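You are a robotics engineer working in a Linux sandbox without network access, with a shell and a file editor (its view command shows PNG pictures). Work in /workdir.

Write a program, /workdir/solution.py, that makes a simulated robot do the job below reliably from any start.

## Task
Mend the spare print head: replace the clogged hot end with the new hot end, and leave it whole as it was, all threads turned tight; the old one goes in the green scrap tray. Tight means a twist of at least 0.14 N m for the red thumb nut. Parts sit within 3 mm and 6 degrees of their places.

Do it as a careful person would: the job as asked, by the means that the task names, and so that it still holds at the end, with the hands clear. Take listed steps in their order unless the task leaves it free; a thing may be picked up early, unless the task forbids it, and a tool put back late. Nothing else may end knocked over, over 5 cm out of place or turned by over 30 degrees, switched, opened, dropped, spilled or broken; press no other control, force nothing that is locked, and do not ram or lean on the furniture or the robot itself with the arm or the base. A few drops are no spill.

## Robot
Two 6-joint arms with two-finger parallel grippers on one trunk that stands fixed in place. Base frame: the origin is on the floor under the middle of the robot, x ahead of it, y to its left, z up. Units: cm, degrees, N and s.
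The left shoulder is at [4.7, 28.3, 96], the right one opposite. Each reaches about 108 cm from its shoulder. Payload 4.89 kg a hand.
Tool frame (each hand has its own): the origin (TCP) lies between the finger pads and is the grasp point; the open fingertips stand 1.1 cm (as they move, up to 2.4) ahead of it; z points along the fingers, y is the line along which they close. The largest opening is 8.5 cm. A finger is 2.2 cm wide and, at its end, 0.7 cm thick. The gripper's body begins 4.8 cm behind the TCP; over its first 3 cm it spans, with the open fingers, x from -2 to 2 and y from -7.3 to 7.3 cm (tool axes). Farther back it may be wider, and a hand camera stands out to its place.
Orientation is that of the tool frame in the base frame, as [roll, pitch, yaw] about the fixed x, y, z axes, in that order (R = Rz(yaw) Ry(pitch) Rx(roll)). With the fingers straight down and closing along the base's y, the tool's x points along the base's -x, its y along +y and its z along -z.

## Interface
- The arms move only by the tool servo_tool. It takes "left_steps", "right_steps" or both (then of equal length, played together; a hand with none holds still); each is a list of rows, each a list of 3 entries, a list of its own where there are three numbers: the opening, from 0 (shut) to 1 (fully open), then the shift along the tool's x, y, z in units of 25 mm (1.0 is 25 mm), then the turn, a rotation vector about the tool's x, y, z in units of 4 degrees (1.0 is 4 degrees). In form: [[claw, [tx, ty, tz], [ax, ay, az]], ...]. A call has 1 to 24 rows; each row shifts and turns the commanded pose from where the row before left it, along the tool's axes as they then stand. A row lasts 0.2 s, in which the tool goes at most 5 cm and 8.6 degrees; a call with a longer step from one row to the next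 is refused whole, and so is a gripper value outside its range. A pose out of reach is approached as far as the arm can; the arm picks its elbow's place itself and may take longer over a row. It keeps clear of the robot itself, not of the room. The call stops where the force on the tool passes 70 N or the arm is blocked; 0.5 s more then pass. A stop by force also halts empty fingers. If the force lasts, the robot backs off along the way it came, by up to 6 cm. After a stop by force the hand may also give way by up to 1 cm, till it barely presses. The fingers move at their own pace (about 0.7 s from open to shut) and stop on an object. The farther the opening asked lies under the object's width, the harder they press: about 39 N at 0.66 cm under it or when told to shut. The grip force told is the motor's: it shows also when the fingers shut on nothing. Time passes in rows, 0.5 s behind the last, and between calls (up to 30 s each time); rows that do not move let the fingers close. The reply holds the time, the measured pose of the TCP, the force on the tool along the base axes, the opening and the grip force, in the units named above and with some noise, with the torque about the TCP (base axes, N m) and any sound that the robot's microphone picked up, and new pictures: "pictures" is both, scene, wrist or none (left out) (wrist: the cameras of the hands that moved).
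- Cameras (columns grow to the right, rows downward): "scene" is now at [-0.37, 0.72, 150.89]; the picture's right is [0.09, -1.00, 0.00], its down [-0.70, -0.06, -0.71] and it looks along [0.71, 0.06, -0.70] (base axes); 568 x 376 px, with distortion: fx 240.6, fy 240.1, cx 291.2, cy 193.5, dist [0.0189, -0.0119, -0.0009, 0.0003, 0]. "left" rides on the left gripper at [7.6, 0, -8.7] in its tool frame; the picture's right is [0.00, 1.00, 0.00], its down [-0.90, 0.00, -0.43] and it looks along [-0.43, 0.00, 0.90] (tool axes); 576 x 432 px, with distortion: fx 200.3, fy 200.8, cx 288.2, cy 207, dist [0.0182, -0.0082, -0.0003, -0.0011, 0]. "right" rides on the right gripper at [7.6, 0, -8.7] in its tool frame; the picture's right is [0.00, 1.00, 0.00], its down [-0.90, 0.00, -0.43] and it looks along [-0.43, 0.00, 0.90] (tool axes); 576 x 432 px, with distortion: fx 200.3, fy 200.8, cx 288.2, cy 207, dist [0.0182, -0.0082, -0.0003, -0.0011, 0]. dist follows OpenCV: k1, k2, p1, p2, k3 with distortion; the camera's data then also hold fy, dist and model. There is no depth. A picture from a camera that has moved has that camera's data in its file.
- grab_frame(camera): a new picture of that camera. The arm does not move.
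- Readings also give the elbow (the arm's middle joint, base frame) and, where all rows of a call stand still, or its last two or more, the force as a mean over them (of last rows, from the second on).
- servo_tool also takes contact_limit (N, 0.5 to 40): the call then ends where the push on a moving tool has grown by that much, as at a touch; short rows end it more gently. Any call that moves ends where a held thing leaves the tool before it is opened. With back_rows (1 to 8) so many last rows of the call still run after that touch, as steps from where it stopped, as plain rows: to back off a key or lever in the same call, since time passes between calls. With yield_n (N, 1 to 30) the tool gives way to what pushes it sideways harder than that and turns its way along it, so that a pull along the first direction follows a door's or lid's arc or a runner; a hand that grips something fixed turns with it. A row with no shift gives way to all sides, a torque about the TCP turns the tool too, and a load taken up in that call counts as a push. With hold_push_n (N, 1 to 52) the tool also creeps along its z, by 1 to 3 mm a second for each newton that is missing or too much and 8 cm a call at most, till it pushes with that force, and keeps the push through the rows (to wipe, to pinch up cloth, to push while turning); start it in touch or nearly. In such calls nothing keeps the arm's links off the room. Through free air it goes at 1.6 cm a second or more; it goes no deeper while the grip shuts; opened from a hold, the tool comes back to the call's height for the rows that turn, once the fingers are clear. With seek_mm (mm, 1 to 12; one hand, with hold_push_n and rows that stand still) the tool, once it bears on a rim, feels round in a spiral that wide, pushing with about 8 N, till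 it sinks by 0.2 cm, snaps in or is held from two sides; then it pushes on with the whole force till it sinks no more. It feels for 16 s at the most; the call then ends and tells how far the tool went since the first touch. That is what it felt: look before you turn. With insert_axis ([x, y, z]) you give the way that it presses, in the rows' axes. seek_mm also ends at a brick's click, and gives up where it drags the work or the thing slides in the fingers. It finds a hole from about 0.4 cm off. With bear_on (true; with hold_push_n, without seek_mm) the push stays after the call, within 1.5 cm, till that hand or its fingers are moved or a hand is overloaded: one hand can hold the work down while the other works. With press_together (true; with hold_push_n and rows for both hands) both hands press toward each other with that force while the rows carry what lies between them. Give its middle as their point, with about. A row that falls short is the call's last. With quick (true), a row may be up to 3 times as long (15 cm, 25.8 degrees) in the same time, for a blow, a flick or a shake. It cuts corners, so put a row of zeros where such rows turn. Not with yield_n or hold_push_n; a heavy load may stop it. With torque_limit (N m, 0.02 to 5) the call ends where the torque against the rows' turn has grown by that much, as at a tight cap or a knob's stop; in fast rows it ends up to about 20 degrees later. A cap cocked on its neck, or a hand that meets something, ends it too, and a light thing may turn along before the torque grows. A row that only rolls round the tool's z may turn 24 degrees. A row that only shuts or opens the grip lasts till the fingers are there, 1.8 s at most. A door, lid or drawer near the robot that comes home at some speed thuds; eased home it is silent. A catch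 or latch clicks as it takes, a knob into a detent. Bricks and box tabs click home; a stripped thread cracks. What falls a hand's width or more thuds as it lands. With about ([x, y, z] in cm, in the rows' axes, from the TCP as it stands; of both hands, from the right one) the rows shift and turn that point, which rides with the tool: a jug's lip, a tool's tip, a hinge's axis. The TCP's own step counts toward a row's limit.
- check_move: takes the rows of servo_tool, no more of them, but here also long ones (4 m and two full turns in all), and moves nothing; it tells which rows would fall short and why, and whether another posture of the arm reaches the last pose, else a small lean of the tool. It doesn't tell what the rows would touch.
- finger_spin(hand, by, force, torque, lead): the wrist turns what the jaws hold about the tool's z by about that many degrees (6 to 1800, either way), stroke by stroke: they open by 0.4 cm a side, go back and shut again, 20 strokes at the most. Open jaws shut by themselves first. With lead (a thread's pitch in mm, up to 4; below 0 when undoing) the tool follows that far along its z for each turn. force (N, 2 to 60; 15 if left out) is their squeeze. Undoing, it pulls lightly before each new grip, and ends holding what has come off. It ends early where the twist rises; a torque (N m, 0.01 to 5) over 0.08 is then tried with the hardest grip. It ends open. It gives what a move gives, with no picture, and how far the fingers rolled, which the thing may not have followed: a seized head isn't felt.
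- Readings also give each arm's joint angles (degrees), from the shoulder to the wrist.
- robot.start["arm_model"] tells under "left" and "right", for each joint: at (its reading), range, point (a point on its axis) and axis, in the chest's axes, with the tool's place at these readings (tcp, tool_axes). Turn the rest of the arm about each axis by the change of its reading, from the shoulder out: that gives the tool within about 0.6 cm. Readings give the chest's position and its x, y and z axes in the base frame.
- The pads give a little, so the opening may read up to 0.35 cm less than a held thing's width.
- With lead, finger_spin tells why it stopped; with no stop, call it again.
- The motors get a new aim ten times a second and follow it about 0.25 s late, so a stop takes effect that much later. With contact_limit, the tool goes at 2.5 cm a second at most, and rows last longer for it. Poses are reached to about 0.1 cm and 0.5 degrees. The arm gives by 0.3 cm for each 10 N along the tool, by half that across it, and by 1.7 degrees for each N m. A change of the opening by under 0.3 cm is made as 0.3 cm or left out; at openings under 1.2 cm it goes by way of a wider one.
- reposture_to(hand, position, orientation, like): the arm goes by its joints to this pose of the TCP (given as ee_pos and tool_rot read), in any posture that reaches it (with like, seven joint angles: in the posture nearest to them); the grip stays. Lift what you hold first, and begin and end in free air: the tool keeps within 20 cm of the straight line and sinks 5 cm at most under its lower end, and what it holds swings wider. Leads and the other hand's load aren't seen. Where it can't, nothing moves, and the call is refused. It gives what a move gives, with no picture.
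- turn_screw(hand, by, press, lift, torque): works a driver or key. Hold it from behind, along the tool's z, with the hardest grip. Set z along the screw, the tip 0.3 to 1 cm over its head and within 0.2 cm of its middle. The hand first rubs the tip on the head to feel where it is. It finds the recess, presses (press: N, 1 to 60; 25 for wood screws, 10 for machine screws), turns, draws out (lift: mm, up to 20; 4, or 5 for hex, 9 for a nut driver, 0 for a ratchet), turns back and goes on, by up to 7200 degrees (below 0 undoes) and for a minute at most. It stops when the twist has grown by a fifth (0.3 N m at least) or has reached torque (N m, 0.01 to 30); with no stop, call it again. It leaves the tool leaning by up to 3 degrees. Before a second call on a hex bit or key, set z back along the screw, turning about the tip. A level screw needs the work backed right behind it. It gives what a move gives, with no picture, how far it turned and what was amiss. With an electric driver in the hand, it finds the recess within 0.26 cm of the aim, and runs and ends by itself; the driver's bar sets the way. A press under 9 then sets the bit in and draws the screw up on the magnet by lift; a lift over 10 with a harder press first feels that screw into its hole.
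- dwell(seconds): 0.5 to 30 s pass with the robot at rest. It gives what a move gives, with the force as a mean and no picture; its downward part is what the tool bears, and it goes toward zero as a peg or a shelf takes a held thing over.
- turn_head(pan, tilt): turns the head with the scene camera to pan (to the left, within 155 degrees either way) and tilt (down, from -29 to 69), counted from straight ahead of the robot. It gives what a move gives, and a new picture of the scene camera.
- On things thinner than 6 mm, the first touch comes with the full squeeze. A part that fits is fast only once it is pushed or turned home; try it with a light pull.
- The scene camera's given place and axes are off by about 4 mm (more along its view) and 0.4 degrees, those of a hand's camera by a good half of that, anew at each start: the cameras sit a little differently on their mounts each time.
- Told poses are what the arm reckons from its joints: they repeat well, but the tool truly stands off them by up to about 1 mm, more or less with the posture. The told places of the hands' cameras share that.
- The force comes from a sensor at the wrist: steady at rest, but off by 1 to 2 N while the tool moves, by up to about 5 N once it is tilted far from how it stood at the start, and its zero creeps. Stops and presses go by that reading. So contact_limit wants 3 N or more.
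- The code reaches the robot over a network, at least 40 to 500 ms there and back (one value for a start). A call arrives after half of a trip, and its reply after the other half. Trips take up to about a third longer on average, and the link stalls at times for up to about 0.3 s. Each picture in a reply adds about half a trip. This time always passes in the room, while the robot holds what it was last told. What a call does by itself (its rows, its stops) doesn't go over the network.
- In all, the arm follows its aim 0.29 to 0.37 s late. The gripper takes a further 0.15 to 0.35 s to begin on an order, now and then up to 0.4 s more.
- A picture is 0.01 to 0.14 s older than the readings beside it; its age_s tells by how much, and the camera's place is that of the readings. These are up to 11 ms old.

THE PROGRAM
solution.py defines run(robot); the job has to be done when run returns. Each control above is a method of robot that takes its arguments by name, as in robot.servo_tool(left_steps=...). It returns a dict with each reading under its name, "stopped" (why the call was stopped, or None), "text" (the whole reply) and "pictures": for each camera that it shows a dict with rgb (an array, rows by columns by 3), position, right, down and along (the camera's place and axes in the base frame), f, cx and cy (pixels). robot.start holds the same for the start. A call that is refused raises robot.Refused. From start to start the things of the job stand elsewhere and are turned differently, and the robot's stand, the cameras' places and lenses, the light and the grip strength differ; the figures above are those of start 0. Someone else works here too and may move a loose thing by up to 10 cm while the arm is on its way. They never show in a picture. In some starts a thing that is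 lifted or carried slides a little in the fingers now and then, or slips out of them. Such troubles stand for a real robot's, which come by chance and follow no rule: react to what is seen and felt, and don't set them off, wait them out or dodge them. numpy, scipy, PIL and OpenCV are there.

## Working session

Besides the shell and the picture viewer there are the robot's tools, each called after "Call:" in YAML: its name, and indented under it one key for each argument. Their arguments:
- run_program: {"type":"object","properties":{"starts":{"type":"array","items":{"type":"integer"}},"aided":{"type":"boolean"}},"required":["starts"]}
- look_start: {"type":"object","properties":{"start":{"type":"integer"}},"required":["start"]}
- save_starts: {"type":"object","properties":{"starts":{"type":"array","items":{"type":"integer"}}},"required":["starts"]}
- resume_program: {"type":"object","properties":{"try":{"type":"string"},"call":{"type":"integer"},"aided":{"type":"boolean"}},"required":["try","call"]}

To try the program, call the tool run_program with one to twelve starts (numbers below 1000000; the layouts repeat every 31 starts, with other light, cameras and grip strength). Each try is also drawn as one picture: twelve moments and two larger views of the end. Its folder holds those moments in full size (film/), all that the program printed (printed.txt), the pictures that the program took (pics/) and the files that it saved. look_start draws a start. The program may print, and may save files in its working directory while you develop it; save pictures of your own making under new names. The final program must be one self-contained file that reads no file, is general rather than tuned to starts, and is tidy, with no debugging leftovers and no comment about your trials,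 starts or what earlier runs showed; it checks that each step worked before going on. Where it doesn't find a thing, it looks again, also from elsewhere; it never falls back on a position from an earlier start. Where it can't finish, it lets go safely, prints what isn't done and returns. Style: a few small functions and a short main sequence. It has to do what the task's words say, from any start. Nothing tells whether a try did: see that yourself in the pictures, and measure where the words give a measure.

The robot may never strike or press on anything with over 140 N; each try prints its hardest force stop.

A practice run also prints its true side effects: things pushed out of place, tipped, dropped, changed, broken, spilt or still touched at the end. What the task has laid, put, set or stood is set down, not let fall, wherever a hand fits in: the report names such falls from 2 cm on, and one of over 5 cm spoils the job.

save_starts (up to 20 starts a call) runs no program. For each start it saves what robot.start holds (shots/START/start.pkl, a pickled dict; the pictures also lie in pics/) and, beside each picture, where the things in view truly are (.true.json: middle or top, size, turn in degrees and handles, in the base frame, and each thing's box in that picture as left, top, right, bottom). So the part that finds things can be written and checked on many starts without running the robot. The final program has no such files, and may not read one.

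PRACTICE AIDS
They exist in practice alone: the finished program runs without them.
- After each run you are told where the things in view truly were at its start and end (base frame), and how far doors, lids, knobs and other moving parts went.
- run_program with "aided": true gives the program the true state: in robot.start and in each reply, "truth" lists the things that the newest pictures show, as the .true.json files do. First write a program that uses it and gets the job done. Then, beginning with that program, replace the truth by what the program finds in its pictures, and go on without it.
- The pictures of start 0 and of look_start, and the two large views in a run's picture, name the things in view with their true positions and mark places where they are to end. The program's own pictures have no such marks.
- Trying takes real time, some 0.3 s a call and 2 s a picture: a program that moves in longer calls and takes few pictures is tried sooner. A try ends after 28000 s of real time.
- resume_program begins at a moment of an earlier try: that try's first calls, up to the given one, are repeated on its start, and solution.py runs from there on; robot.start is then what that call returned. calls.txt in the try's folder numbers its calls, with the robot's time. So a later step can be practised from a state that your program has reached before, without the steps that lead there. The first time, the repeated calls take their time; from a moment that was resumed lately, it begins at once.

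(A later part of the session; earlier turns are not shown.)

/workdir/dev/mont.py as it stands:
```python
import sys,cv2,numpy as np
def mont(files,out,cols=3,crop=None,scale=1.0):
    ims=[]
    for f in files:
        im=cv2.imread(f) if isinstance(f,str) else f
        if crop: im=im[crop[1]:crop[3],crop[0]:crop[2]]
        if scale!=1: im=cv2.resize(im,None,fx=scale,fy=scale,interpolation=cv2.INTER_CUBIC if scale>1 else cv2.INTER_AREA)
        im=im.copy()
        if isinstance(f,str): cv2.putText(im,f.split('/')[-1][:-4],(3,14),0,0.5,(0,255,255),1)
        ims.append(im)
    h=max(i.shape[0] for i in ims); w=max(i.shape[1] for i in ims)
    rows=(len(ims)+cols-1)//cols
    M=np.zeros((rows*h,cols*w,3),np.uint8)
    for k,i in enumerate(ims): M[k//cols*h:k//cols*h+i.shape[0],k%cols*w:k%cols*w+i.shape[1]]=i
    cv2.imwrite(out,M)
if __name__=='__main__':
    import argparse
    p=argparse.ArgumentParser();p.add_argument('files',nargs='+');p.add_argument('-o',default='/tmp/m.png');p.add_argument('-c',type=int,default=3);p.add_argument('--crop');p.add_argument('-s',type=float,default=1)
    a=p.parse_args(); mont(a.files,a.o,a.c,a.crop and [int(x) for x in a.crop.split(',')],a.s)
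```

```bash
cd /workdir && cat src/c_view.py src/d_parts.py
```

```text
# ---------------------------------------------------------------- pictures

def ramp(value, zero, one):
    return np.clip((value - zero) / (one - zero), 0, 1)


def local_mean(image, sigma):
    return cv2.GaussianBlur(image, (0, 0), sigma)


def channels(rgb):
    """Maps of what each pixel looks like, little affected by the brightness of the light."""
    rgb = rgb.astype(np.float32)
    r, g, b = cv2.split(rgb / (rgb.sum(2, keepdims=True) + 12))
    grey, peak = rgb.mean(2), rgb.max(2)
    shade = peak / np.percentile(peak[:len(peak) // 2], 80)
    detail = np.sqrt(local_mean((grey - local_mean(grey, 1.5)) ** 2, 1.5)) / (local_mean(grey, 3) + 10)
    return {
        'grey': grey,
        'brass': g - b,
        'blueness': rgb[..., 2] - rgb[..., :2].mean(2),
        'red': ramp(r - g, 0.17, 0.27) * ramp(g - b, 0.14, 0.08),
        'yellow': ramp(g - b, 0.12, 0.2) * ramp(r - g, -0.08, -0.02),
        'green': ramp(g - np.maximum(r, b), 0.08, 0.16),
        'blue': ramp(b - r, 0.12, 0.24) * ramp(g - r, -0.01, 0.04),
        'brown': ramp(r - b, 0.1, 0.18) * ramp(g - b, 0.0, 0.03) * ramp(shade, 0.7, 0.5),
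        'dark': ramp(shade, 0.5, 0.3),
        'rough': ramp(detail, 0.02, 0.07),
    }


class View:
    """A picture with its camera; mount corrects the camera's told place and axes."""

    def __init__(self, picture, mount=np.zeros(6), finger_gap=None):
        u, _, vt = np.linalg.svd(np.array([picture['right'], picture['down'], picture['along']]).T)
        self.told_axes, self.told_place = u @ vt, np.array(picture['position'], float)
        self.focal = np.array([picture['f'], picture.get('fy', picture['f'])])
        self.centre = np.array([picture['cx'], picture['cy']])
        self.dist = picture.get('dist', [0] * 5)
        self.mount = mount
        self.rgb = picture['rgb']
        self.maps = channels(self.rgb)
        rows, columns = np.indices(self.rgb.shape[:2])
        across, down = (columns - self.centre[0]) / self.focal[0], (rows - self.centre[1]) / self.focal[1]
        clear = np.ones(rows.shape, bool)
        if finger_gap is not None:
            clear = (down < 0.06) | ((abs(across) < finger_gap / 28) & (down < 0.55))
        self.maps['clear'] = clear.astype(np.float32)

    @property
    def place(self):
        return self.told_place + self.told_axes @ self.mount[:3]

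    def pixels(self, points):
        local = (np.asarray(points, float) - self.place) @ self.told_axes @ turned(self.mount[3:])
        depth = np.maximum(local[..., 2], 1e-3)
        x, y = np.clip(local[..., 0] / depth, -1.9, 1.9), np.clip(local[..., 1] / depth, -1.9, 1.9)
        k1, k2, p1, p2, k3 = self.dist
        r2 = x * x + y * y
        bulge = 1 + r2 * (k1 + r2 * (k2 + r2 * k3))
        bent = [x * bulge + 2 * p1 * x * y + p2 * (r2 + 2 * x * x), y * bulge + 2 * p2 * x * y + p1 * (r2 + 2 * y * y)]
        return np.stack(bent, -1) * self.focal + self.centre

    def sample(self, image, points):
        """An image's values at a grid of points in space; zero outside the picture."""
        return cv2.remap(image, self.pixels(points).astype(np.float32), None, cv2.INTER_LINEAR)

    def shows(self, points):
        return self.sample(self.maps['clear'], np.reshape(points, (1, -1, 3))).min() > 0.99

    def hide(self, corners):
        cv2.fillConvexPoly(self.maps['clear'], cv2.convexHull(np.int32(self.pixels(corners))), 0)


def grid(half, cell):
    """A level square of points about the origin."""
    steps = np.arange(-round(half / cell), round(half / cell) + 1) * cell
    x, y = np.meshgrid(steps, steps)
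    return np.stack([x, y, np.zeros_like(x)], -1)


def box(x0, x1, half_width):
    return lambda x, y: (x > x0) & (x < x1) & (abs(y) < half_width)


def disc(radius, centre=0.0):
    return lambda x, y: np.hypot(x - centre, y) < radius


def between(inner, outer):
    return lambda x, y: outer(x, y) & ~inner(x, y)


def covered(shape, pose, field):
    """Which points of a field a shape covers at this pose."""
    local = (field - pose[:3]) @ turned([0, 0, pose[3]])
    return shape(local[..., 0], local[..., 1])


def cuboid(xs, ys, zs):
    return np.array([[x, y, z] for x in xs for y in ys for z in zs], float)


CELL = 0.04


def best_match(view, channel, pattern, near, reach, sharpen=lambda patch: patch):
    """How well a picture matches a square pattern on near's level, and where."""
    patch = view.sample(view.maps[channel], grid(reach + len(pattern) // 2 * CELL, CELL) + near)
    match = cv2.matchTemplate(sharpen(patch), sharpen(pattern), cv2.TM_CCOEFF_NORMED)
    offsets = grid(len(match) // 2 * CELL, CELL)
    peak = offsets[np.unravel_index(match.argmax(), match.shape)]
    weight = np.maximum(match - match.max() + 0.08, 0) * (np.linalg.norm(offsets - peak, axis=-1) < 0.2)
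    point = near + (offsets * weight[..., None]).sum((0, 1)) / weight.sum()
    best_match.scores = (getattr(best_match, 'scores', []) + [round(float(match.max()), 2)])[-4:]  #DBG
    return match.max() if np.abs(peak).max() < reach - 0.1 else 0.0, point


def ring_finder(size, threshold, *looks):
    """Makes a function that finds the middle of a level ring close to a point.

    Each of the ring's looks is (channel, inner radius, outer radius, value around it).
    """
    def find_ring(view, near, reach):
        radius = np.linalg.norm(grid(size, CELL), axis=-1)
        blur = 0.9 * np.linalg.norm(near - view.place) / view.focal[0] / CELL
        matches = []
        for channel, inner, outer, around in looks:
            pattern = np.float32(np.select([radius < inner, radius < outer], [0, 1], around))
            matches.append(best_match(view, channel, local_mean(pattern, blur), near, reach))
        score, point = max(matches, key=lambda match: match[0])
        return point if score > threshold and view.shows(point + grid(0.3, 0.3)) else None
    return find_ring


def fit_rings(finder, model):
    """Makes a function that corrects a part's pose from the rings at these points of it."""
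    def refine(view, pose, reach):
        pairs = [(mark, finder(view, placed(pose, mark), reach)) for mark in model]
        pairs = [pair for pair in pairs if pair[1] is not None]
        while len(pairs) >= min(2, len(model)):
            marks, seen = np.array(pairs).transpose(1, 0, 2)
            fit = pose.copy()
            if len(pairs) > 1:
                spread = [(points - points.mean(0)) @ [1, 1j, 0] for points in (placed(pose, marks), seen)]
                fit[3] += np.degrees(np.angle(np.vdot(*spread)))
            fit[:3] += (seen - placed(fit, marks)).mean(0)
            errors = np.linalg.norm(seen - placed(fit, marks), axis=1)
            if errors.max() < (0.22 if len(pairs) != 3 else 0.14):
                return fit
            pairs.pop(errors.argmax())
        return None
    return refine


def fit_blue_block(view, pose, reach):
    """Correct the new hot end's place from the outline of its blue block."""
    corners = placed(pose, cuboid((1.73, 2.79), (-0.96, 0.96), (0.39, 1.81)))
    middle, rays = corners.mean(0), corners - view.place
    outline = view.place + rays * (middle[2] - view.place[2]) / rays[:, 2:] - middle
    pattern = np.zeros((117, 117), np.uint8)
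    cv2.fillConvexPoly(pattern, cv2.convexHull(np.int32((outline[:, :2] / CELL + 58) * 16)), 255, cv2.LINE_AA, 4)
    score, point = best_match(view, 'blueness', local_mean(np.float32(pattern), 1.3), middle, reach,
                              lambda image: local_mean(image, 0.8) - local_mean(image, 3.8))
    return np.r_[pose[:3] + point - middle, pose[3]] if score > 0.3 else None


def candidates(view, part, near, reach, cell, strictness=1.0):
    """Poses within reach of a point where the picture looks like the part, the likeliest first."""
    field = grid(reach + part.radius, cell) + near[:3]
    layers = [view.sample(view.maps[colour.split()[-1]] * view.maps['clear'], field + [0, 0, height])
              for colour, height, _ in part.patches]
    yaws = np.arange(0, part.period, 5 if reach < 20 else 10)
    scores = []
    for yaw in yaws:
        score = 1.0
        for layer, (colour, _, shape) in zip(layers, part.patches):
            kernel = np.float32(covered(shape, [0, 0, 0, yaw], grid(part.radius, cell)))
            share = np.clip(cv2.filter2D(layer, -1, kernel / kernel.sum()), 0, 1)
            score = score * ((1 - share) ** 2 if colour.startswith('no ') else share)
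        scores.append(score ** (1 / len(layers)))
    best, best_yaw = np.max(scores, 0), yaws[np.argmax(scores, 0)]
    best[np.linalg.norm(field - near[:3], axis=-1) > reach] = 0
    found = []
    while best.max() > part.threshold * strictness and len(found) < 4:
        index = np.unravel_index(best.argmax(), best.shape)
        yaw = near[3] + wrap(best_yaw[index] - near[3], part.period)
        found.append((best.max() - part.homing * gap(field[index], near), np.r_[field[index], yaw]))
        best[np.linalg.norm(field - field[index], axis=-1) < part.radius * 0.7] = 0
    log('cand', part.name, [(round(float(s), 2), np.round(p, 1).tolist()) for s, p in found])  #DBG
    return [pose for _, pose in sorted(found, key=lambda entry: -entry[0])]


def bare_bench(view, head, field):
    """Which points of a level field the picture shows, and which of them are bare bench."""
    rgb = view.sample(local_mean(np.float32(view.rgb), 1.0), field)
    seen = view.sample(view.maps['clear'], field) > 0.99
    around = seen & covered(between(box(-9.5, 6.2, 6.2), box(-13.5, 10.2, 10.2)), head, field)
    tint = rgb / (rgb.sum(2, keepdims=True) + 12)
    light = np.log(rgb.sum(2) + 12)
    tone = light + 7 * (tint[..., 0] - tint[..., 2])     # the wood is lighter and warmer than the floor
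    usual = np.percentile(tone[around], 65)
    coloured = np.abs(tint - np.median(tint[around & (abs(tone - usual) < 0.1)], 0)).max(2) > 0.05
    steps = cv2.morphologyEx(np.dstack([tone / 0.15, light / 0.19]), cv2.MORPH_GRADIENT, np.ones((3, 3)))
    plain = seen & ~coloured & (steps.max(2) < 1) & (tone > usual - 0.45)
    count, labels = cv2.connectedComponents(cv2.erode(np.uint8(plain), np.ones((2, 2))), connectivity=4)
    votes = np.bincount(labels[around & (labels > 0) & (tone > usual - 0.15)], minlength=count)
    return seen, np.isin(labels, np.flatnonzero(votes > 0.1 * votes.sum()))


# ---------------------------------------------------------------- the parts
# The head's frame lies midway between its studs, with x toward the nozzle.

@dataclass
class Part:
    name: str
    patches: list           # (colour, height, shape); 'no ...' where a colour must be absent
    threshold: float        # least score of those patches
    radius: float           # they lie within this square
    period: float           # it looks the same after this turn
    refine: object = None   # corrects a rough pose from a close picture
    homing: float = 0.0     # how much a candidate loses for each cm from its last place
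    grip: float = 0.0       # height of the TCP over its foot when it is held
    grip_yaw: float = 0.0
    width: float = 0.0      # between the fingers
    opening: float = OPEN   # clears it and its neighbours on the head
    room: object = None     # the bench that it covers, with the fingers round it
    entry: float = 0.0      # how far over its seat it meets the studs or the cradle's rim


SCREWS = cuboid((3.5, -6.8), (3.6, -3.6), (1.8,))
MOTOR_FOOT = np.array([-6.2, 0.0, 0.0])
HEAD_BODY = np.vstack([cuboid((-8.5, 5.2), (-5.2, 5.2), (1.7,)), cuboid((-1.1, 1.1), (-4.7, 4.7), (7.0,))])
NUT_TOP, THREAD_PITCH = 6.8, 0.1

find_screw = ring_finder(0.72, 0.87, ('grey', 0.16, 0.47, 0))
find_hole = ring_finder(0.6, 0.75, ('grey', 0.3, 9.0, 1))
find_bore = ring_finder(0.64, 0.55, ('brass', 0.2, 0.43, 0), ('grey', 0.25, 0.43, 0.5))

HEAD = Part('print head', [
    ('dark', 1.6, box(2.6, 5.0, 5.0)),
    ('dark', 1.6, between(box(-9, -2.5, 2.5), box(-8.3, -2.6, 5.0))),
    ('no dark', 1.6, between(box(-8.7, 5.4, 5.4), box(-9.7, 6.4, 6.4))),
    ('no dark', 5.0, box(-7.9, -4.5, 1.7)),
    ('yellow', 3.4, box(-2.1, 2.1, 4.7))],
    0.45, 12.0, 360, fit_rings(find_screw, SCREWS))
MOTOR = Part('motor', [], 0, 0, 180, grip=5.7, width=4.2, opening=6.0)
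SHROUD = Part('fan shroud', [
    ('yellow', 3.0, lambda x, y: box(-2.1, 2.1, 4.7)(x, y) & (y > 2.3)),
    ('yellow', 3.0, lambda x, y: box(-2.1, 2.1, 4.7)(x, y) & (y < -2.3)),
    ('no yellow', 3.0, between(box(-2.4, 2.4, 5.0), box(-3.4, 3.4, 6.0))),
    ('no yellow', 4.0, box(-1.8, 1.8, 1.8))],
    0.6, 7.0, 180, fit_rings(find_hole, cuboid((0,), (3.6, -3.6), (3.0,))),
    grip=5.38, grip_yaw=90, width=4.0, opening=5.2, room=box(-3.6, 3.6, 4.7), entry=4.4)
NUT = Part('thumb nut', [
    ('red', 1.4, disc(1.1)),
    ('no red', 1.1, between(disc(1.9), disc(2.8)))],
    0.8, 3.0, 5, fit_rings(find_bore, [np.array([0, 0, 2.2])]),
    homing=0.02, grip=3.3, grip_yaw=90, width=2.17, opening=3.0, room=box(-2.6, 2.6, 1.4), entry=0.8)
NEW_END = Part('new hot end', [
    ('blue', 1.4, box(1.7, 2.9, 1.0)),
    ('no blue', 1.2, between(disc(1.7, 2.3), disc(2.8, 2.3))),
    ('no blue', 2.2, box(-1.2, 1.0, 1.2)),
    ('rough', 2.0, box(-2.4, 1.2, 1.1))],
    0.88, 5.2, 360, fit_blue_block, grip=3.2, width=2.42, opening=3.2, room=box(-3.7, 3.7, 2.7), entry=0.25)
OLD_END = Part('clogged hot end', [
    ('brown', 1.6, box(-1.3, 2.9, 1.1)),
    ('brown', 1.2, box(-2.5, 3.4, 0.6)),
    ('no brown', 1.2, between(box(-2.9, 4.0, 1.7), box(-3.9, 5.0, 2.7)))],
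    0.6, 5.8, 360, grip=3.2, width=2.42, opening=3.2, room=box(-3.7, 3.7, 2.7))
TRAY = Part('scrap tray', [
    ('green', 1.5, box(-6, 6, 5)),
    ('no green', 1.5, between(box(-6.5, 6.5, 5.5), box(-8, 8, 7)))],
    0.75, 10.6, 180)


@dataclass
class Item:
    """A part that is moved: its seat in the head's frame, and its pose when it is off the head."""
    part: Part
    seat: tuple
    place: object = None
    lean: float = 0.0       # of the fingers that hold it
```

```bash
cd /workdir && cat src/e_job.py src/f_steps.py
```

```text
# ---------------------------------------------------------------- looking

BENCH_LEVEL = 80.0      # nominal; the true level is felt on the head
TRAVEL = 10.6           # heights over the bench: of the empty hand on its way,
CARRY = 7.3             # of a carried part's foot,
CLOSE, WIDE = 11.5, 26.0    # and of the hand for close and wide pictures
MAP_CELL = 0.3


class Work:
    """The arms and what is known about the bench."""

    def __init__(self, robot):
        self.robot = robot
        self.arms = [Arm(robot, 'right'), Arm(robot, 'left')]
        self.head = None
        self.tray = None
        self.nuts = [Item(NUT, (0, 3.6, 5.2)), Item(NUT, (0, -3.6, 5.2))]
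        self.shroud = Item(SHROUD, (0, 0, 1.6))
        self.old_end, self.new_end = Item(OLD_END, (0, 0, 1.9)), Item(NEW_END, (0, 0, 1.9))

    @property
    def level(self):
        return BENCH_LEVEL if self.head is None else self.head[2]

    def seat(self, item):
        return np.r_[placed(self.head, item.seat), self.head[3]]


def look(arm, point, yaw, height, ahead=3.0):
    """Take a picture of a point from above."""
    yaw = arm.allowed(point, yaw)
    point = point[:3] - unit(yaw) * ahead
    lean = arm.lean_for(point, height)
    arm.opening = arm.opening if arm.load else OPEN
    arm.go(arm.over(point, height, lean), yaw, lean)
    return arm.view()


def wide_views(arm, point):
    for wrist in (90, 0, -90) if arm.wrist(arm.aim, arm.yaw) > 0 else (-90, 0, 90):
        yield look(arm, point, arm.yaw_at(point, wrist), WIDE)


def sightings(work, view, part, near, reach, cell, strictness=1.0):
    if part is not HEAD:
        view.hide(placed(work.head, HEAD_BODY))
    return candidates(view, part, at_level(near, work.level), reach, cell, strictness)


def inspect(work, part, guess):
    """Follow a guess up with close pictures till the part lies right under the camera."""
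    arm = work.arm
    for retry in range(3):
        yaw = guess[3] if part.period == 360 else arm.handier(guess, guess[3] + part.grip_yaw)
        view = look(arm, guess, yaw, CLOSE, 7.0 if part is TRAY else 3.0)
        found = sightings(work, view, part, guess, 12, part.radius / 40)
        if not found:
            return None
        pose = part.refine(view, found[0], 0.9) if part.refine else found[0]
        log('inspect', part.name, pose, getattr(best_match, 'scores', ''))  #DBG
        if pose is not None and (retry or (gap(pose, guess) < 3 and abs(pose[3] - guess[3]) < 20)):
            return pose
        guess = found[0]
    return None


def search(work, part, near):
    """Look the bench over from several sides."""
    arm, tried = work.arm, []
    for offset in ([0, 0, 0], [-12, 14, 0], [0, -20, 0]):
        for view in wide_views(arm, work.head[:3] + offset):
            for guess in sightings(work, view, part, near, 40, part.radius / 18, 0.95):
                if arm.lean_for(guess, CLOSE) < 40 and all(gap(guess, other) > 3 for other in tried):
                    tried.append(guess)
                    pose = inspect(work, part, guess)
                    if pose is not None:
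                        return pose
    raise Trouble('the %s was not found' % part.name)


def find(work, part, last):
    """A part's pose: look where it was last, else search for it."""
    pose = None if last is None else inspect(work, part, last)
    return search(work, part, work.head if last is None else last) if pose is None else pose


def find_head(work):
    work.head = find(work, HEAD, work.head)


def free_bench(work, field):
    """Which points of a field most pictures show as bare bench."""
    seen, bare = np.sum([bare_bench(view, work.head, field) for view in wide_views(work.arm, work.head)], 0)
    _, labels, stats, _ = cv2.connectedComponentsWithStats(np.uint8(2 * bare <= seen))
    stain = stats[labels, cv2.CC_STAT_AREA] * MAP_CELL ** 2 < 5
    return ((labels == 0) | stain) & ~covered(box(-9.0, 5.7, 6.0), work.head, field)


def best_place(work, part, field, free, usable, yaws):
    """The pose close to the head that leaves the most room round a part, and that room."""
    room = cv2.distanceTransform(np.pad(np.uint8(free), 1), cv2.DIST_L2, 5)[1:-1, 1:-1] * MAP_CELL
    usable = usable & (work.arm.reserve(field + [0, 0, CARRY + part.grip]) > REACH_RESERVE + 0.5)
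    margin = usable * np.array([
        cv2.erode(room, np.uint8(covered(part.room, [0, 0, 0, yaw], grid(6, MAP_CELL)))) for yaw in yaws])
    merit = (40 * np.minimum(margin, 0.9) + 8 * np.minimum(margin, 1.8) + 2 * np.minimum(margin, 3)
             - np.linalg.norm(field - work.head[:3], axis=-1))
    index = np.unravel_index(merit.argmax(), merit.shape)
    log('place', part.name, field[index[1:]], yaws[index[0]], margin[index])  #DBG
    return np.r_[field[index[1:]], yaws[index[0]]], margin[index]


def free_place(work, part, helper=None, yaw=None):
    """A pose on bare bench for a part, within reach and out of the way of the big shroud."""
    field = grid(30, MAP_CELL) + work.head[:3]
    free = free_bench(work, field)
    usable = (helper or work.arm).reserve(field + [0, 0, CARRY + part.grip], 12) > REACH_RESERVE
    yaws = work.arm.yaw_at(work.head, np.arange(30, 151, 20))
    if part is not SHROUD and work.shroud.place is None:
        pose, _ = best_place(work, SHROUD, field, free, True, yaws)
        free &= ~covered(SHROUD.room, pose, field)
    pose, margin = best_place(work, part, field, free, usable, yaws if yaw is None else [yaw])
    if margin < 0.25:
        raise Trouble('there is no free place for the ' + part.name)
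    return pose


# ---------------------------------------------------------------- handling

def rise(work, height=TRAVEL):
    """Back off along the fingers to this height over the bench."""
    arm = work.arm
    if work.level + height > arm.aim[2] + 0.1:
        arm.go(arm.over(arm.aim, work.level + height - arm.aim[2], arm.lean), step=2.0)


def use_arm(work, arm):
    """Take the other arm out of the way."""
    other = work.arms[arm is work.arms[0]]
    rest = np.array([42.0, 36.0 * other.sign, 114.0])
    if gap(other.aim, rest) > 1:
        other.go(other.over(other.aim, max(work.level + 20 - other.aim[2], 0), other.lean + 15))
        other.go(rest, other.yaw_at(rest, 0), 0)
    work.arm = arm


def shut_on(arm, part):
    if abs(arm.fingers(0) - part.width) > 0.25:
        raise Trouble('the fingers did not shut on the ' + part.name)


def come_down(work, part, foot, yaw, slack=0.0):
    """Lower the open fingers round a part."""
    arm = work.arm
    tips = foot[:3] + [0, 0, part.grip - FINGERTIP]
    top = max(work.level + TRAVEL - tips[2], FINGERTIP + 1)
    lean = arm.lean_for(tips, FINGERTIP, top)
    arm.opening = part.opening + slack
    arm.go(arm.over(tips, top, lean), yaw, lean)
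    if abs(arm.width - arm.opening) > 0.3:
        arm.fingers(arm.opening)
    if arm.feel(arm.over(tips, FINGERTIP, lean), step=0.35):
        raise Trouble('the fingers met something on the way to the ' + part.name)


def grasp(work, item, pose, yaw, slack=0.0):
    come_down(work, item.part, pose, yaw, slack)
    shut_on(work.arm, item.part)
    work.arm.load, item.place, item.lean = item, pose, work.arm.lean


def carry(work, foot, yaw):
    """Lift the load clear of the studs and bring it over a point."""
    arm, item = work.arm, work.arm.load
    rise(work, CARRY + item.part.grip)
    turn = wrap(yaw - arm.yaw)
    tips = at_height(foot, work.level + CARRY + item.part.grip - FINGERTIP)
    arm.go(arm.over(tips, FINGERTIP, item.lean), yaw, item.lean, step=2.5)
    item.place = np.r_[foot[:2], work.level, item.place[3] + turn]


def release(work, opening):
    work.arm.load = None
    work.arm.fingers(opening)
    rise(work)


def set_down(work, pose):
    """Carry the load to a pose, lower it till it stands there, and let go."""
    arm, part = work.arm, work.arm.load.part
    carry(work, pose, arm.allowed(pose, arm.yaw) if arm.load.lean else arm.handier(pose, pose[3] + part.grip_yaw))
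    end = at_height(arm.aim, pose[2] + part.grip)
    touched = arm.feel(end + [0, 0, 0.8], step=0.45) or arm.feel(end - [0, 0, 0.8])
    log('set_down', touched, arm.pos[2] - end[2])  #DBG
    if not touched or arm.pos[2] > end[2] + 1.0:
        raise Trouble('the %s found nothing flat to stand on' % part.name)
    release(work, part.opening + 0.5)


def nut_height(work, nut):
    """Feel with shut fingers how much higher a nut stands than a tight one should."""
    arm = work.arm
    tcp = placed(work.head, (*nut.seat[:2], NUT_TOP + FINGERTIP))
    arm.opening = 0.0
    arm.go(tcp + [0, 0, 1.6], arm.handier(tcp, work.head[3]), 0)
    arm.fingers(0)
    if not arm.feel(tcp - [0, 0, 0.7], step=0.1):
        raise Trouble('the fingers felt no thumb nut on its stud')
    height = arm.pos[2] - tcp[2]
    log('nut_height', height)  #DBG
    rise(work)
    return height


# ---------------------------------------------------------------- getting ready

def spot_head(work):
    """A rough pose of the head from the scene camera."""
    picture = work.robot.start['pictures']['scene']
    for pan, tilt in ((0, 45), (-30, 45), (30, 45), (0, 25), (0, 45)):
        found = candidates(View(picture), HEAD, np.array([70, 0, BENCH_LEVEL, 0]), 55, 0.5)
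        if found:
            return found[0]
        picture = work.robot.turn_head(pan=pan, tilt=tilt)['pictures']['scene']
    raise Trouble('the print head was not found')


def stud_reserve(arm, head):
    return arm.reserve(placed(head, cuboid((0,), (3.6, -3.6), (TRAVEL,)))).min()


def bring_near(work):
    """Find the head, and slide it by its motor if the upright hand cannot work on it there."""
    arm = work.arm
    for _ in range(3):
        find_head(work)
        head = work.head
        lack, wrist = REACH_RESERVE + 0.5 - stud_reserve(arm, head), arm.wrist(head, head[3])
        if lack < 0 and abs(wrist) < WRIST_LIMIT:
            return
        goal = head.copy()
        goal[3] += wrist - np.clip(wrist, 5 - WRIST_LIMIT, WRIST_LIMIT - 5)
        goal[:3] -= unit(heading(head[:3] - arm.base)) * (lack + 0.5 if lack > 0 else 0)
        log('drag', goal - head)  #DBG
        come_down(work, MOTOR, placed(head, MOTOR_FOOT), arm.handier(head, head[3]))
        shut_on(arm, MOTOR)
        arm.go(arm.aim + placed(goal, MOTOR_FOOT) - placed(head, MOTOR_FOOT), arm.yaw + goal[3] - head[3], step=0.3)
        release(work, MOTOR.opening)
        work.head = goal
    raise Trouble('the print head is out of reach')


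def calibrate(work):
    """Find how the hand's camera really sits, from the head's screws seen from four sides."""
    arm, head, seen = work.arm, work.head, []
    for yaw in sorted(head[3] + np.arange(0, 360, 90), key=lambda yaw: arm.wrist(head, yaw)):
        view = look(arm, placed(head, [-1, 0, 0]), yaw, CLOSE, 3.5)
        points = [(screw, find_screw(view, placed(head, screw), 1.1)) for screw in SCREWS]
        seen += [(view, screw, view.pixels(point)) for screw, point in points if point is not None]

    def misfit(values):
        pose, errors = head + np.insert(values[6:], 2, 0), [0.6 * values[:6]]
        for view, screw, pixel in seen:
            view.mount = values[:6]
            errors.append(view.pixels(placed(pose, screw)) - pixel)
        return np.concatenate(errors)

    fit = least_squares(misfit, np.zeros(9), loss='soft_l1', f_scale=0.3)
    log('calibrate', len(seen), fit.x, np.percentile(np.abs(fit.fun), [50, 80, 100]))  #DBG
    if len(seen) < 7 or np.percentile(np.abs(fit.fun), 80) > 0.6:
        raise Trouble('the pictures of the head do not agree')
    arm.mount, work.head = fit.x[:6], head + np.insert(fit.x[6:], 2, 0)


def set_up(work):
    work.head = spot_head(work)
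    for _ in range(2):
        use_arm(work, max(work.arms, key=lambda arm: min(stud_reserve(arm, work.head), 3.0)))
        find_head(work)
    bring_near(work)
    work.head[2] += nut_height(work, work.nuts[0])
    calibrate(work)


def fetch(work, item):
    """See that the new hot end lies where the upright hand can take it, camera over its nozzle."""
    arm = work.arm
    for _ in range(4):
        pose = item.place = find(work, item.part, item.place)
        lean = arm.lean_for(pose, TRAVEL)
        if lean == 0 and abs(arm.wrist(pose, pose[3])) < WRIST_LIMIT:
            return
        helper = arm if lean < 16 else min(work.arms, key=lambda other: other.lean_for(pose, FINGERTIP))
        place = free_place(work, item.part, helper, pose[3] if lean else None)
        try:
            use_arm(work, helper)
            pose = find(work, item.part, pose)
            grasp(work, item, pose, helper.handier(pose, pose[3]), slack=1.0)
            set_down(work, place)
        finally:
            let_go(work)
            use_arm(work, arm)
    raise Trouble('the %s could not be brought within reach' % item.part.name)


# ---------------------------------------------------------------- threads

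STROKE = 324.0          # a whole number of the nut's ten flats
PRESS = 15.0            # N; keeps the loose head from turning along


def regrip(arm, tcp, wrist):
    """Swing the open fingers round to this wrist angle and take the nut anew."""
    arm.fingers(NUT.opening)
    arm.go(tcp, arm.yaw_at(tcp, wrist))
    shut_on(arm, NUT)


def turns(arm, angle, rate):
    """Rows that turn clockwise, at most rate degrees each, and follow the thread."""
    count = int(np.ceil(abs(angle) / rate))
    return [arm.row((0, 0, THREAD_PITCH * angle / count / 360), (0, 0, angle / count))] * count


def unscrew(work, nut):
    """Undo a nut till it lifts off its stud."""
    arm, seat = work.arm, work.seat(nut)
    come_down(work, NUT, seat, arm.yaw_at(seat, STROKE / 2))
    tcp = seat[:3] + [0, 0, NUT.grip]
    shut_on(arm, NUT)
    arm.press(turns(arm, -72, 6), PRESS)
    for stroke in range(12):
        regrip(arm, tcp, STROKE / 2)
        if arm.play(turns(arm, -STROKE, 23.5), torque_limit=0.1):
            regrip(arm, tcp, STROKE / 2)
            arm.press(turns(arm, -108, 8), PRESS)
        elif stroke >= 6 and not arm.feel(arm.aim + [0, 0, 1.0], step=0.1, limit=3.0):
            arm.load, nut.place, nut.lean = nut, np.r_[seat[:3], arm.yaw - NUT.grip_yaw], 0
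            return
    raise Trouble('a thumb nut does not come off')


def tighten(work, nut):
    """Run a nut down, then turn it tight slowly while pressing the head onto the bench."""
    arm = work.arm
    tcp = at_height(arm.pos, work.seat(nut)[2] + NUT.grip)
    for _ in range(6):
        regrip(arm, tcp, -STROKE / 2)
        if arm.play(turns(arm, STROKE, 23.5), torque_limit=0.08):
            break
    for rate, limit in ((9, 0.1), (3.5, 0.26)):
        for _ in range(8):
            regrip(arm, tcp, -STROKE / 2)
            if arm.press(turns(arm, 16 * rate, rate), PRESS, torque_limit=limit):
                break
        else:
            raise Trouble('a thumb nut does not get tight')
    release(work, NUT.opening)
    if abs(nut_height(work, nut)) > 0.15:
        raise Trouble('a thumb nut is not down on the shroud')


# ---------------------------------------------------------------- taking apart and putting together

def take_off(work, item):
    """Take a nut or the shroud off the head and set it down beside it."""
    arm, part = work.arm, item.part
    if item.place is not None:
        item.place = find(work, part, item.place)
        return
    find_head(work)
    place = free_place(work, part)
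    bring_near(work)
    if part is NUT:
        unscrew(work, item)
    else:
        grasp(work, item, work.seat(item), arm.handier(work.head, work.head[3] + part.grip_yaw))
    set_down(work, place)


def scrap(work, item):
    """Take the old hot end out of its cradle and lay it in the tray."""
    arm = work.arm
    work.tray = find(work, TRAY, work.tray)
    if item.place is None:
        bring_near(work)
        grasp(work, item, work.seat(item), arm.handier(work.head, work.head[3]))
    else:
        pose = find(work, OLD_END, item.place)
        grasp(work, item, pose, arm.handier(pose, pose[3]), slack=1.0)
    rise(work, CARRY + item.part.grip)
    work.tray = find(work, TRAY, work.tray)
    set_down(work, work.tray + [0, 0, 0.4, 0])
    item.place = find(work, OLD_END, item.place)
    if gap(item.place, work.tray) > 4:
        raise Trouble('the clogged hot end is not in the tray')


def grip_error(arm, view):
    """How far off the middle of the fingers the load sits, in the tool's frame."""
    part = arm.load.part
    ideal = np.r_[arm.pos - [0, 0, part.grip], arm.yaw - part.grip_yaw]
    pose = part.refine(view, ideal, 0.6)
    log('grip_error', part.name, None if pose is None else ((pose - ideal)[:3] @ arm.rot, (pose - ideal)[3]), best_match.scores)  #DBG
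    if pose is None:
        raise Trouble('the %s is not seen between the fingers' % part.name)
    return (pose - ideal)[:3] @ arm.rot


def seat_load(work, error):
    """Lower the load into its seat, feeling round for the way in if it lands on a rim."""
    arm, item = work.arm, work.arm.load
    home = work.seat(item)[:3] + [0, 0, item.part.grip] - arm.rot @ error
    if not arm.feel(home + [0, 0, item.part.entry + 0.35], step=0.3):
        log('settled', arm.pos - home)  #DBG
        arm.feel(home - [0, 0, 0.5], step=0.1 if item.part.entry < 1 else 0.2, limit=4.0)
    log('seat', item.part.name, arm.pos - home)  #DBG
    if arm.pos[2] > home[2] + 0.12:
        arm.press([arm.row()] * 24, 8, seek_mm=3)
        log('seek', item.part.name, arm.pos - home)  #DBG
    if abs(arm.pos[2] - home[2]) > 0.2:
        raise Trouble('the %s does not go into its seat' % item.part.name)
    arm.load = item.place = None


def put_on(work, item):
    """Take a part from the bench and seat it on the head."""
    arm, part = work.arm, item.part
    if item.place is None:
        return
    bring_near(work)
    fetch(work, item) if part is NEW_END else None
    pose = item.place if part is NEW_END else find(work, part, item.place)
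    seat = work.seat(item)
    turn = min((0,) if part is NEW_END else (90, -90), key=lambda angle: max(
        abs(arm.wrist(place, place[3] + angle)) for place in (pose, seat)))
    grasp(work, item, pose, pose[3] + turn, slack=0.6)
    first = grip_error(arm, arm.view())
    carry(work, seat, seat[3] + turn)
    view = arm.view()
    head = HEAD.refine(view, work.head, 0.9)
    log('follow', None if head is None else head - work.head)  #DBG
    if head is None:
        raise Trouble('the print head is not where it was')
    work.head = head
    error = grip_error(arm, view)
    log('slide', error - first)  #DBG
    seat_load(work, error)
    if part is not NUT:
        release(work, part.opening)


def screw_on(work, nut):
    if nut.place is None:
        bring_near(work)
        come_down(work, NUT, work.seat(nut), work.arm.yaw_at(work.head, -STROKE / 2))
    put_on(work, nut)
    tighten(work, nut)


def let_go(work):
    """Set down whatever is held and lift the hand clear."""
    arm = work.arm
    if arm.load:
        rise(work, CARRY + arm.load.part.grip)
        set_down(work, free_place(work, arm.load.part))
    elif arm.opening == 0 and arm.width > 0.5:
        arm.fingers(arm.width + 0.8)
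    rise(work)


def attempt(work, step, *args, tries=4):
    for left in reversed(range(tries)):
        try:
            log('STEP', step.__name__, args and args[0].part.name)  #DBG
            return step(work, *args)
        except Trouble as trouble:
            print('%s: %s' % (step.__name__.replace('_', ' '), trouble))
            log('TROUBLE', trouble)  #DBG
            let_go(work)
            if not left:
                raise


def run(robot):
    work = Work(robot)
    first, second = work.nuts
    steps = [(set_up,), (fetch, work.new_end),
             (take_off, first), (take_off, second), (take_off, work.shroud), (scrap, work.old_end),
             (put_on, work.new_end), (put_on, work.shroud), (screw_on, first), (screw_on, second)]
    try:
        while steps:
            attempt(work, *steps[0])
            steps.pop(0)
    except Trouble:
        print('Not done:', [step[0].__name__ for step in steps])
    use_arm(work, work.arms[work.arm is work.arms[0]])
```

```bash
cd /workdir && cat dev/wrap.py dev/sum.sh dev/lg.sh dev/pics.py dev/lib.py; ls runs | tail -30; ls dev; cat start0/pics/000_scene.json | head -50
```

```text
# ================= development wrapper =================
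import pickle, time, traceback
np.set_printoptions(precision=2, suppress=True, linewidth=220)
_LOG = []
def log(*a):
    _LOG.append(' '.join(str(np.round(x, 3)) if isinstance(x, (float, np.floating)) else str(x) for x in a))
class Proxy:
    def __init__(s, robot):
        s.r = robot; s.start = robot.start; s.n = 0; s.T = {}; s.Refused = robot.Refused; s.t = 0; s.pics = []
        s.truth(robot.start)
    def truth(s, r):
        seen = []
        for t in r.get('truth') or []:
            if 'centre' not in t: continue
            v = (tuple(t['centre']), t.get('yaw'), t.get('tilt'))
            if t['name'] == 'red thumb nut': seen.append(v); continue
            if t['name'] in s.T and s.T[t['name']] != v: log('   TRUTH', t['name'], s.T[t['name']], '->', v)
            elif t['name'] not in s.T and t['name'] in ('spare print head', 'new hot end', 'green scrap tray'): log('   TRUTH', t['name'], v)
            s.T[t['name']] = v
        if seen and any(v not in s.T.get('nuts', []) for v in seen): log('   TRUTH nuts', seen); s.T['nuts'] = seen
    def __getattr__(s, name):
        def call(**kw):
            r = getattr(s.r, name)(**kw); s.n += 1
            if name == 'grab_frame':
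                log('#%d pic %s' % (s.n, kw['camera']))
            else:
                side = 'left' if 'left_steps' in kw else 'right'
                rows = kw.get(side + '_steps', [])
                o = {k: v for k, v in kw.items() if 'steps' not in k}
                text = r['text']; extra = [l for l in text.split('\n') if any(w in l.lower() for w in ('sound', 'hear', 'short', 'reach', 'felt', 'seek', 'sank'))]
                s.t = r['time']
                log('#%d t%.1f %s n%d' % (s.n, r['time'], side[0], len(rows)), o or '', r[side + '_ee_pos'], r[side + '_tool_rot'], 'j6', r[side + '_joint angles'][-1], 'w', r[side + '_width'], 'F', r[side + '_force'], 'Mz', r[side + '_moment'][2], r['stopped'] or '', extra or '')
            s.truth(r)
            return r
        return call
_run = run
def run(robot):
    p = Proxy(robot); t0 = time.process_time()
    try:
        _run(p)
    except Exception:
        print(traceback.format_exc()[-1500:]); log(traceback.format_exc())
    finally:
        open('log.txt', 'w').write('\n'.join(_LOG) + '\n')
        print('calls', p.n, 'time', p.t, 'cpu', round(time.process_time() - t0))
#!/bin/bash
for d in "$@"; do echo "== $d"; grep -h '^\(TROUBLE\|calibrate\|drag\|place\|seat\|seek\|nut_height\|slide\|settled\)' $d/log.txt | sed 's/np.float64//g; s/array//g; s/  */ /g' | tr '\n' ';' | cut -c1-${W:-1500}; echo; done
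#!/bin/bash
# usage: lg.sh RUN from to  : compact log between call numbers
grep -v '^cand' /workdir/runs/$1/log.txt | awk -v a=$2 -v b=$3 '/^#/{n=substr($1,2)+0} n>=a&&n<=b' | grep -v "${4:-TRUTH \(fan\|clog\|nuts\)}" | sed "s/stopped in row/STOP/; s/(\(right\|left\) hand)//; s/: the force on the tool changed.*/ force/; s/{.contact_limit.: /cl/; s/np.float64//g; s/array//g" | cut -c1-${W:-200}
"""usage: pics.py RUNDIR call# call# ... [mont options]  -> montage of the pictures taken at these log call numbers"""
import sys,glob,re,subprocess
def files(run):
    calls=[int(m.group(1)) for l in open(run+'/log.txt') if (m:=re.match(r'#(\d+) pic',l))]
    fs=sorted((f for f in glob.glob(run+'/pics/*.png') if not f.split('/')[-1].startswith('000')),key=lambda f:int(f.split('/')[-1].split('_')[0]))
    return dict(zip(calls[-len(fs):],fs[-len(calls):])),len(calls),len(fs)
if __name__=='__main__':
    run=sys.argv[1]; m,a,b=files(run)
    if a!=b: print('mismatch',a,b)
    n=[x for x in sys.argv[2:]]; k=next((i for i,x in enumerate(n) if x.startswith('-')),len(n))
    subprocess.run(['python','dev/mont.py']+[m[int(x)] for x in n[:k]]+n[k:])
import glob,pickle,json,sys
exec(''.join(open(f).read() for f in sorted(glob.glob('/workdir/src/[a-f]_*.py'))))
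np.set_printoptions(precision=2,suppress=True,linewidth=200)
VERB=False
def log(*a):
    if VERB: print(*a)
def tpose(t,d): return np.r_[(np.array(t['centre'])+d*unit(t['yaw']))[:2],80,t['yaw']]
def loadpic(f):
    j=json.load(open(f[:-4]+'.json')); j=dict(j); j['rgb']=cv2.imread(f)[...,::-1].copy(); return j
003_start1
004_start0
005_start0
006_start0
007_start0
008_start0
009_start0
010_start0
011_start0
012_start0
013_start1
014_start0
015_start0
016_start0
017_start0
018_start12
018_start2
018_start3
018_start5
018_start7
018_start9
019_start0
020_start0
021_start0
022_start0
022_start5
022_start9
023_start0
023_start23
023_start9
base.py
collect1.py
dbg.py
dry.py
explore1.py
explore2.py
explore3.py
explore4.py
explore5.py
explore6.py
explore7.py
explore8.py
geo.py
lg.sh
lib.py
meas1.py
mont.py
pics.py
reach.py
sum.sh
table.py
vt1.py
vt2.py
vt3.py
vt4.py
vt5.py
vt6.py
vt7.py
wrap.py
{"position": [-0.37, 0.72, 150.89], "right": [0.0876, -0.9962, 0.0], "down": [-0.698, -0.0614, -0.7135], "along": [0.7107, 0.0625, -0.7007], "f": 240.6, "cx": 291.2, "cy": 193.5, "fy": 240.1, "dist": [0.0189, -0.0119, -0.0009, 0.0003, 0], "model": "radial", "age_s": 0.035}
```

```bash
cd /workdir && dev/sum.sh runs/023_start23 | cut -c1-220 | head -120
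```

```text
== runs/023_start23
drag [ 0. 0. 0. 13.51];nut_height -0.03;calibrate 12 [ 0.09 -0.04 -0.3 -0.05 0.13 0.05 0.02 -0.16 -0.07] [0.07 0.18 0.28];place fan shroud [81.43 -3.6 79.97] 95.212 0.42;place new hot end [69.43 6.9 79.97] -5.0 0.9;place
```

```bash
cd /workdir && cat runs/023_start23/printed.txt | tail -30; grep -n 'STEP\|TROUBLE\|^drag\|^place\|TRUTH spare' runs/023_start23/log.txt | cut -c1-200
```

```text
put on: the fingers did not shut on the motor
put on: the fingers did not shut on the motor
put on: the fingers did not shut on the motor
put on: the fingers did not shut on the motor
Not done: ['put_on', 'screw_on', 'screw_on']
calls 277 time 553.6 cpu 33
1:   TRUTH spare print head ((83.8, 7.3, 83.0), -11.0, 0)
5:STEP set_up ()
21:drag [ 0.    0.    0.   13.51]
25:   TRUTH spare print head ((83.8, 7.3, 83.0), -11.0, 0) -> ((83.8, 7.5, 83.0), -11.0, 0)
30:   TRUTH spare print head ((83.8, 7.5, 83.0), -11.0, 0) -> ((83.8, 7.2, 83.0), 2.0, 0)
35:   TRUTH spare print head ((83.8, 7.2, 83.0), 2.0, 0) -> ((83.8, 7.1, 83.0), 2.0, 0)
55:STEP fetch new hot end
69:place fan shroud [81.43 -3.6  79.97] 95.212 0.42
70:place new hot end [69.43  6.9  79.97] -5.0 0.9
100:STEP take_off thumb nut
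111:place fan shroud [81.44 -3.61 79.97] 95.207 0.42
112:place thumb nut [72.44  0.89 79.97] 135.207 1.499
123:   TRUTH spare print head ((83.8, 7.1, 83.0), 2.0, 0) -> ((83.8, 7.1, 83.0), 3.0, 0)
129:   TRUTH spare print head ((83.8, 7.1, 83.0), 3.0, 0) -> ((83.8, 7.2, 83.0), 3.0, 0)
134:   TRUTH spare print head ((83.8, 7.2, 83.0), 3.0, 0) -> ((83.8, 7.1, 83.0), 4.0, 0)
141:   TRUTH spare print head ((83.8, 7.1, 83.0), 4.0, 0) -> ((83.8, 7.1, 83.0), 5.0, 0)
156:   TRUTH spare print head ((83.8, 7.1, 83.0), 5.0, 0) -> ((83.8, 7.1, 83.0), 4.0, 0)
165:   TRUTH spare print head ((83.8, 7.1, 83.0), 4.0, 0) -> ((83.9, 7.1, 83.0), 4.0, 0)
173:   TRUTH spare print head ((83.9, 7.1, 83.0), 4.0, 0) -> ((83.9, 7.1, 83.0), 5.0, 0)
197:STEP take_off thumb nut
208:place fan shroud [81.54 -3.53 79.97] 95.276 0.42
209:place thumb nut [78.84 22.57 79.97] 115.276 1.618
223:   TRUTH spare print head ((83.9, 7.1, 83.0), 5.0, 0) -> ((83.9, 7.2, 83.0), 5.0, 0)
226:   TRUTH spare print head ((83.9, 7.2, 83.0), 5.0, 0) -> ((83.7, 7.1, 83.0), 7.0, 0)
241:   TRUTH spare print head ((83.7, 7.1, 83.0), 7.0, 0) -> ((83.7, 7.0, 83.0), 8.0, 0)
270:   TRUTH spare print head ((83.7, 7.0, 83.0), 8.0, 0) -> ((83.6, 7.0, 83.0), 8.0, 0)
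285:STEP take_off fan shroud
296:place fan shroud [81.62 -3.26 79.97] 95.219 0.3
317:STEP scrap clogged hot end
357:STEP put_on new hot end
388:STEP put_on fan shroud
397:drag [-1.47  0.81  0.    0.  ]
401:TROUBLE the fingers did not shut on the motor
403:STEP put_on fan shroud
427:drag [-1.48  0.82  0.    0.  ]
431:TROUBLE the fingers did not shut on the motor
433:STEP put_on fan shroud
457:drag [-1.5   0.82  0.    0.  ]
461:TROUBLE the fingers did not shut on the motor
463:STEP put_on fan shroud
503:drag [-1.51  0.83  0.    0.  ]
507:TROUBLE the fingers did not shut on the motor
```

View /workdir/start0/pics/000_scene.png

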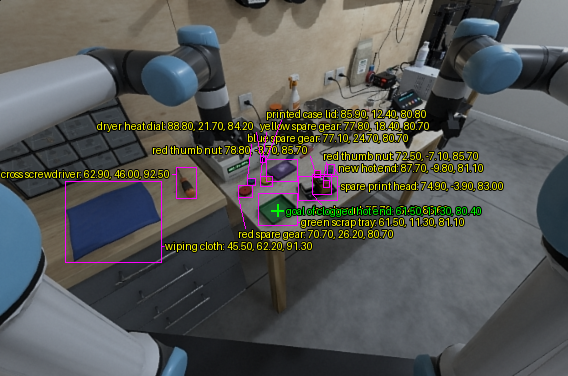

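```bash
cd /workdir && sed -n 357,410p runs/023_start23/log.txt | cut -c1-230
```

```text
STEP put_on new hot end
#197 t422.0 l n11  [82.17, 6.79, 91.44] [-179.9, 0.0, 8.1] j6 -156.3 w 8.47 F [-0.2, 0.7, -0.1] Mz 0.03  
#198 pic left
cand print head [(0.74, [85.2, 7.5, 80.0, 10.0]), (0.53, [84.3, -0.9, 80.0, -160.0])]
inspect print head [85.22  7.23 79.97  8.01] [0.99, 0.99, 0.99, 0.99]
#199 t424.6 l n5  [66.13, 6.99, 91.47] [179.7, -0.1, 0.0] j6 -161.0 w 8.47 F [0.5, 0.2, -0.4] Mz 0.0  
#200 pic left
cand new hot end [(0.98, [69.2, 6.9, 80.0, 0.0])]
inspect new hot end [69.16  6.88 79.97  0.  ] [0.99, 0.99, 0.99, 0.8]
#201 t427.3 l n1  [69.19, 6.89, 90.53] [-179.6, -0.1, 0.0] j6 -161.5 w 3.79 F [0.0, 0.7, 0.4] Mz 0.01  
#202 t432.4 l n22 {'contact_limit': 3.5} [69.19, 6.8, 83.14] [179.9, -0.1, 0.0] j6 -161.6 w 3.76 F [-0.3, 0.2, 0.3] Mz 0.02  
#203 t434.0 l n1  [69.18, 6.8, 83.15] [179.9, -0.1, 0.0] j6 -161.6 w 2.4 F [-0.1, 0.2, 0.0] Mz 0.02  
   TRUTH new hot end ((69.8, 6.9, 81.1), 0.0, 0) -> ((69.8, 6.8, 81.1), 0.0, 0)
#204 pic left
grip_error new hot end (array([-0.05, -0.04, -0.  ]), np.float64(0.0)) [0.99, 0.99, 0.8, 0.71]
#205 t435.7 l n4  [69.14, 6.89, 90.44] [179.9, -0.1, 0.0] j6 -161.6 w 2.4 F [0.0, 0.3, -1.1] Mz -0.01  
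   TRUTH new hot end ((69.8, 6.8, 81.1), 0.0, 0) -> ((69.8, 6.9, 88.4), 0.0, 0)
#206 t437.9 l n7  [85.27, 7.22, 90.42] [179.7, 0.1, 7.7] j6 -157.6 w 2.4 F [-0.2, 0.1, 0.0] Mz 0.02  
   TRUTH new hot end ((69.8, 6.9, 88.4), 0.0, 0) -> ((85.9, 7.3, 88.4), 8.0, 0)
#207 pic left
follow [-0.02  0.01  0.   -0.04]
grip_error new hot end (array([-0.02, -0.06, -0.  ]), np.float64(0.0)) [0.99, 0.62, 0.65, 0.6]
slide [ 0.03 -0.01 -0.  ]
#208 t442.0 l n16 {'contact_limit': 3.5} [85.25, 7.24, 85.54] [-179.8, 0.1, 7.7] j6 -157.4 w 2.4 F [-0.7, 0.3, -0.5] Mz 0.03  
   TRUTH new hot end ((85.9, 7.3, 88.4), 8.0, 0) -> ((85.9, 7.3, 83.5), 8.0, 0)
settled [0.03 0.05 0.47]
#209 t444.7 l n11 {'contact_limit': 4.0} [85.24, 7.21, 85.03] [-179.8, 0.1, 7.7] j6 -157.4 w 2.4 F [0.2, 0.4, 1.4] Mz 0.02 stopped in row 10 (left hand): the force on the tool changed by as much as was asked; the commanded pose no
   TRUTH new hot end ((85.9, 7.3, 83.5), 8.0, 0) -> ((85.9, 7.3, 83.0), 8.0, 0)
seat new hot end [ 0.02  0.02 -0.04]
#210 t446.1 l n1  [85.24, 7.2, 85.04] [-179.8, 0.1, 7.7] j6 -157.4 w 3.17 F [-0.1, 0.4, 0.6] Mz 0.02  
#211 t447.4 l n3  [85.19, 7.24, 90.58] [179.7, 0.0, 7.7] j6 -157.6 w 3.17 F [-0.1, 0.5, -0.4] Mz 0.0  
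STEP put_on fan shroud
#212 t448.9 l n1  [82.17, 6.9, 91.46] [-180.0, 0.0, 8.3] j6 -156.2 w 8.52 F [0.3, 0.2, 0.1] Mz 0.0  
#213 pic left
cand print head [(0.55, [84.3, -0.3, 80.0, -160.0]), (0.46, [85.2, 8.1, 80.0, 15.0])]
inspect print head None [0.44, 0.99, 0.61, 0.25]
#214 t452.9 l n12  [86.58, 0.92, 91.46] [-178.0, 2.3, -159.8] j6 38.6 w 8.52 F [0.0, 0.2, 0.3] Mz 0.01  
#215 pic left
cand print head [(0.53, [83.7, -0.6, 80.0, -165.0]), (0.47, [84.9, 7.8, 80.0, 10.0])]
inspect print head [  82.9    -0.33   79.97 -172.01] [0.26, 0.98, 0.68, 0.99]
drag [-1.47  0.81  0.    0.  ]
#216 t454.9 l n2  [88.19, 0.86, 90.63] [-177.0, 6.1, -171.8] j6 26.3 w 6.04 F [0.5, 0.4, 0.4] Mz -0.02  
#217 t458.7 l n15 {'contact_limit': 3.5} [88.78, 0.63, 85.61] [-177.0, 6.1, -171.7] j6 26.4 w 6.04 F [0.2, 0.5, -0.1] Mz 0.0  
#218 t460.4 l n1  [88.77, 0.61, 85.62] [-177.0, 6.1, -171.7] j6 26.4 w 0.0 F [0.3, 0.7, 0.7] Mz -0.02  
TROUBLE the fingers did not shut on the motor
#219 t461.8 l n3  [88.21, 0.79, 90.68] [-176.9, 6.3, -171.7] j6 26.4 w 0.0 F [0.0, 0.1, -0.3] Mz 0.0  
STEP put_on fan shroud
#220 t463.4 l n1  [85.46, 0.25, 91.41] [-179.0, 2.0, -172.2] j6 26.9 w 8.52 F [0.1, 0.7, 0.4] Mz 0.02  
#221 pic left
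cand print head [(0.52, [83.8, -0.0, 80.0, -165.0])]
inspect print head None [0.51, 0.98, 0.68, 0.77]
#222 t465.2 l n1  [86.16, 0.92, 91.45] [-178.4, 2.6, -165.0] j6 33.5 w 8.52 F [-0.1, 0.4, 0.1] Mz 0.0  
#223 pic left
cand print head [(0.52, [83.8, -0.0, 80.0, -165.0])]
```

```bash
cd /workdir && python dev/pics.py runs/023_start23 198 213 215 221 -c 2
```

```text
(no output)
```

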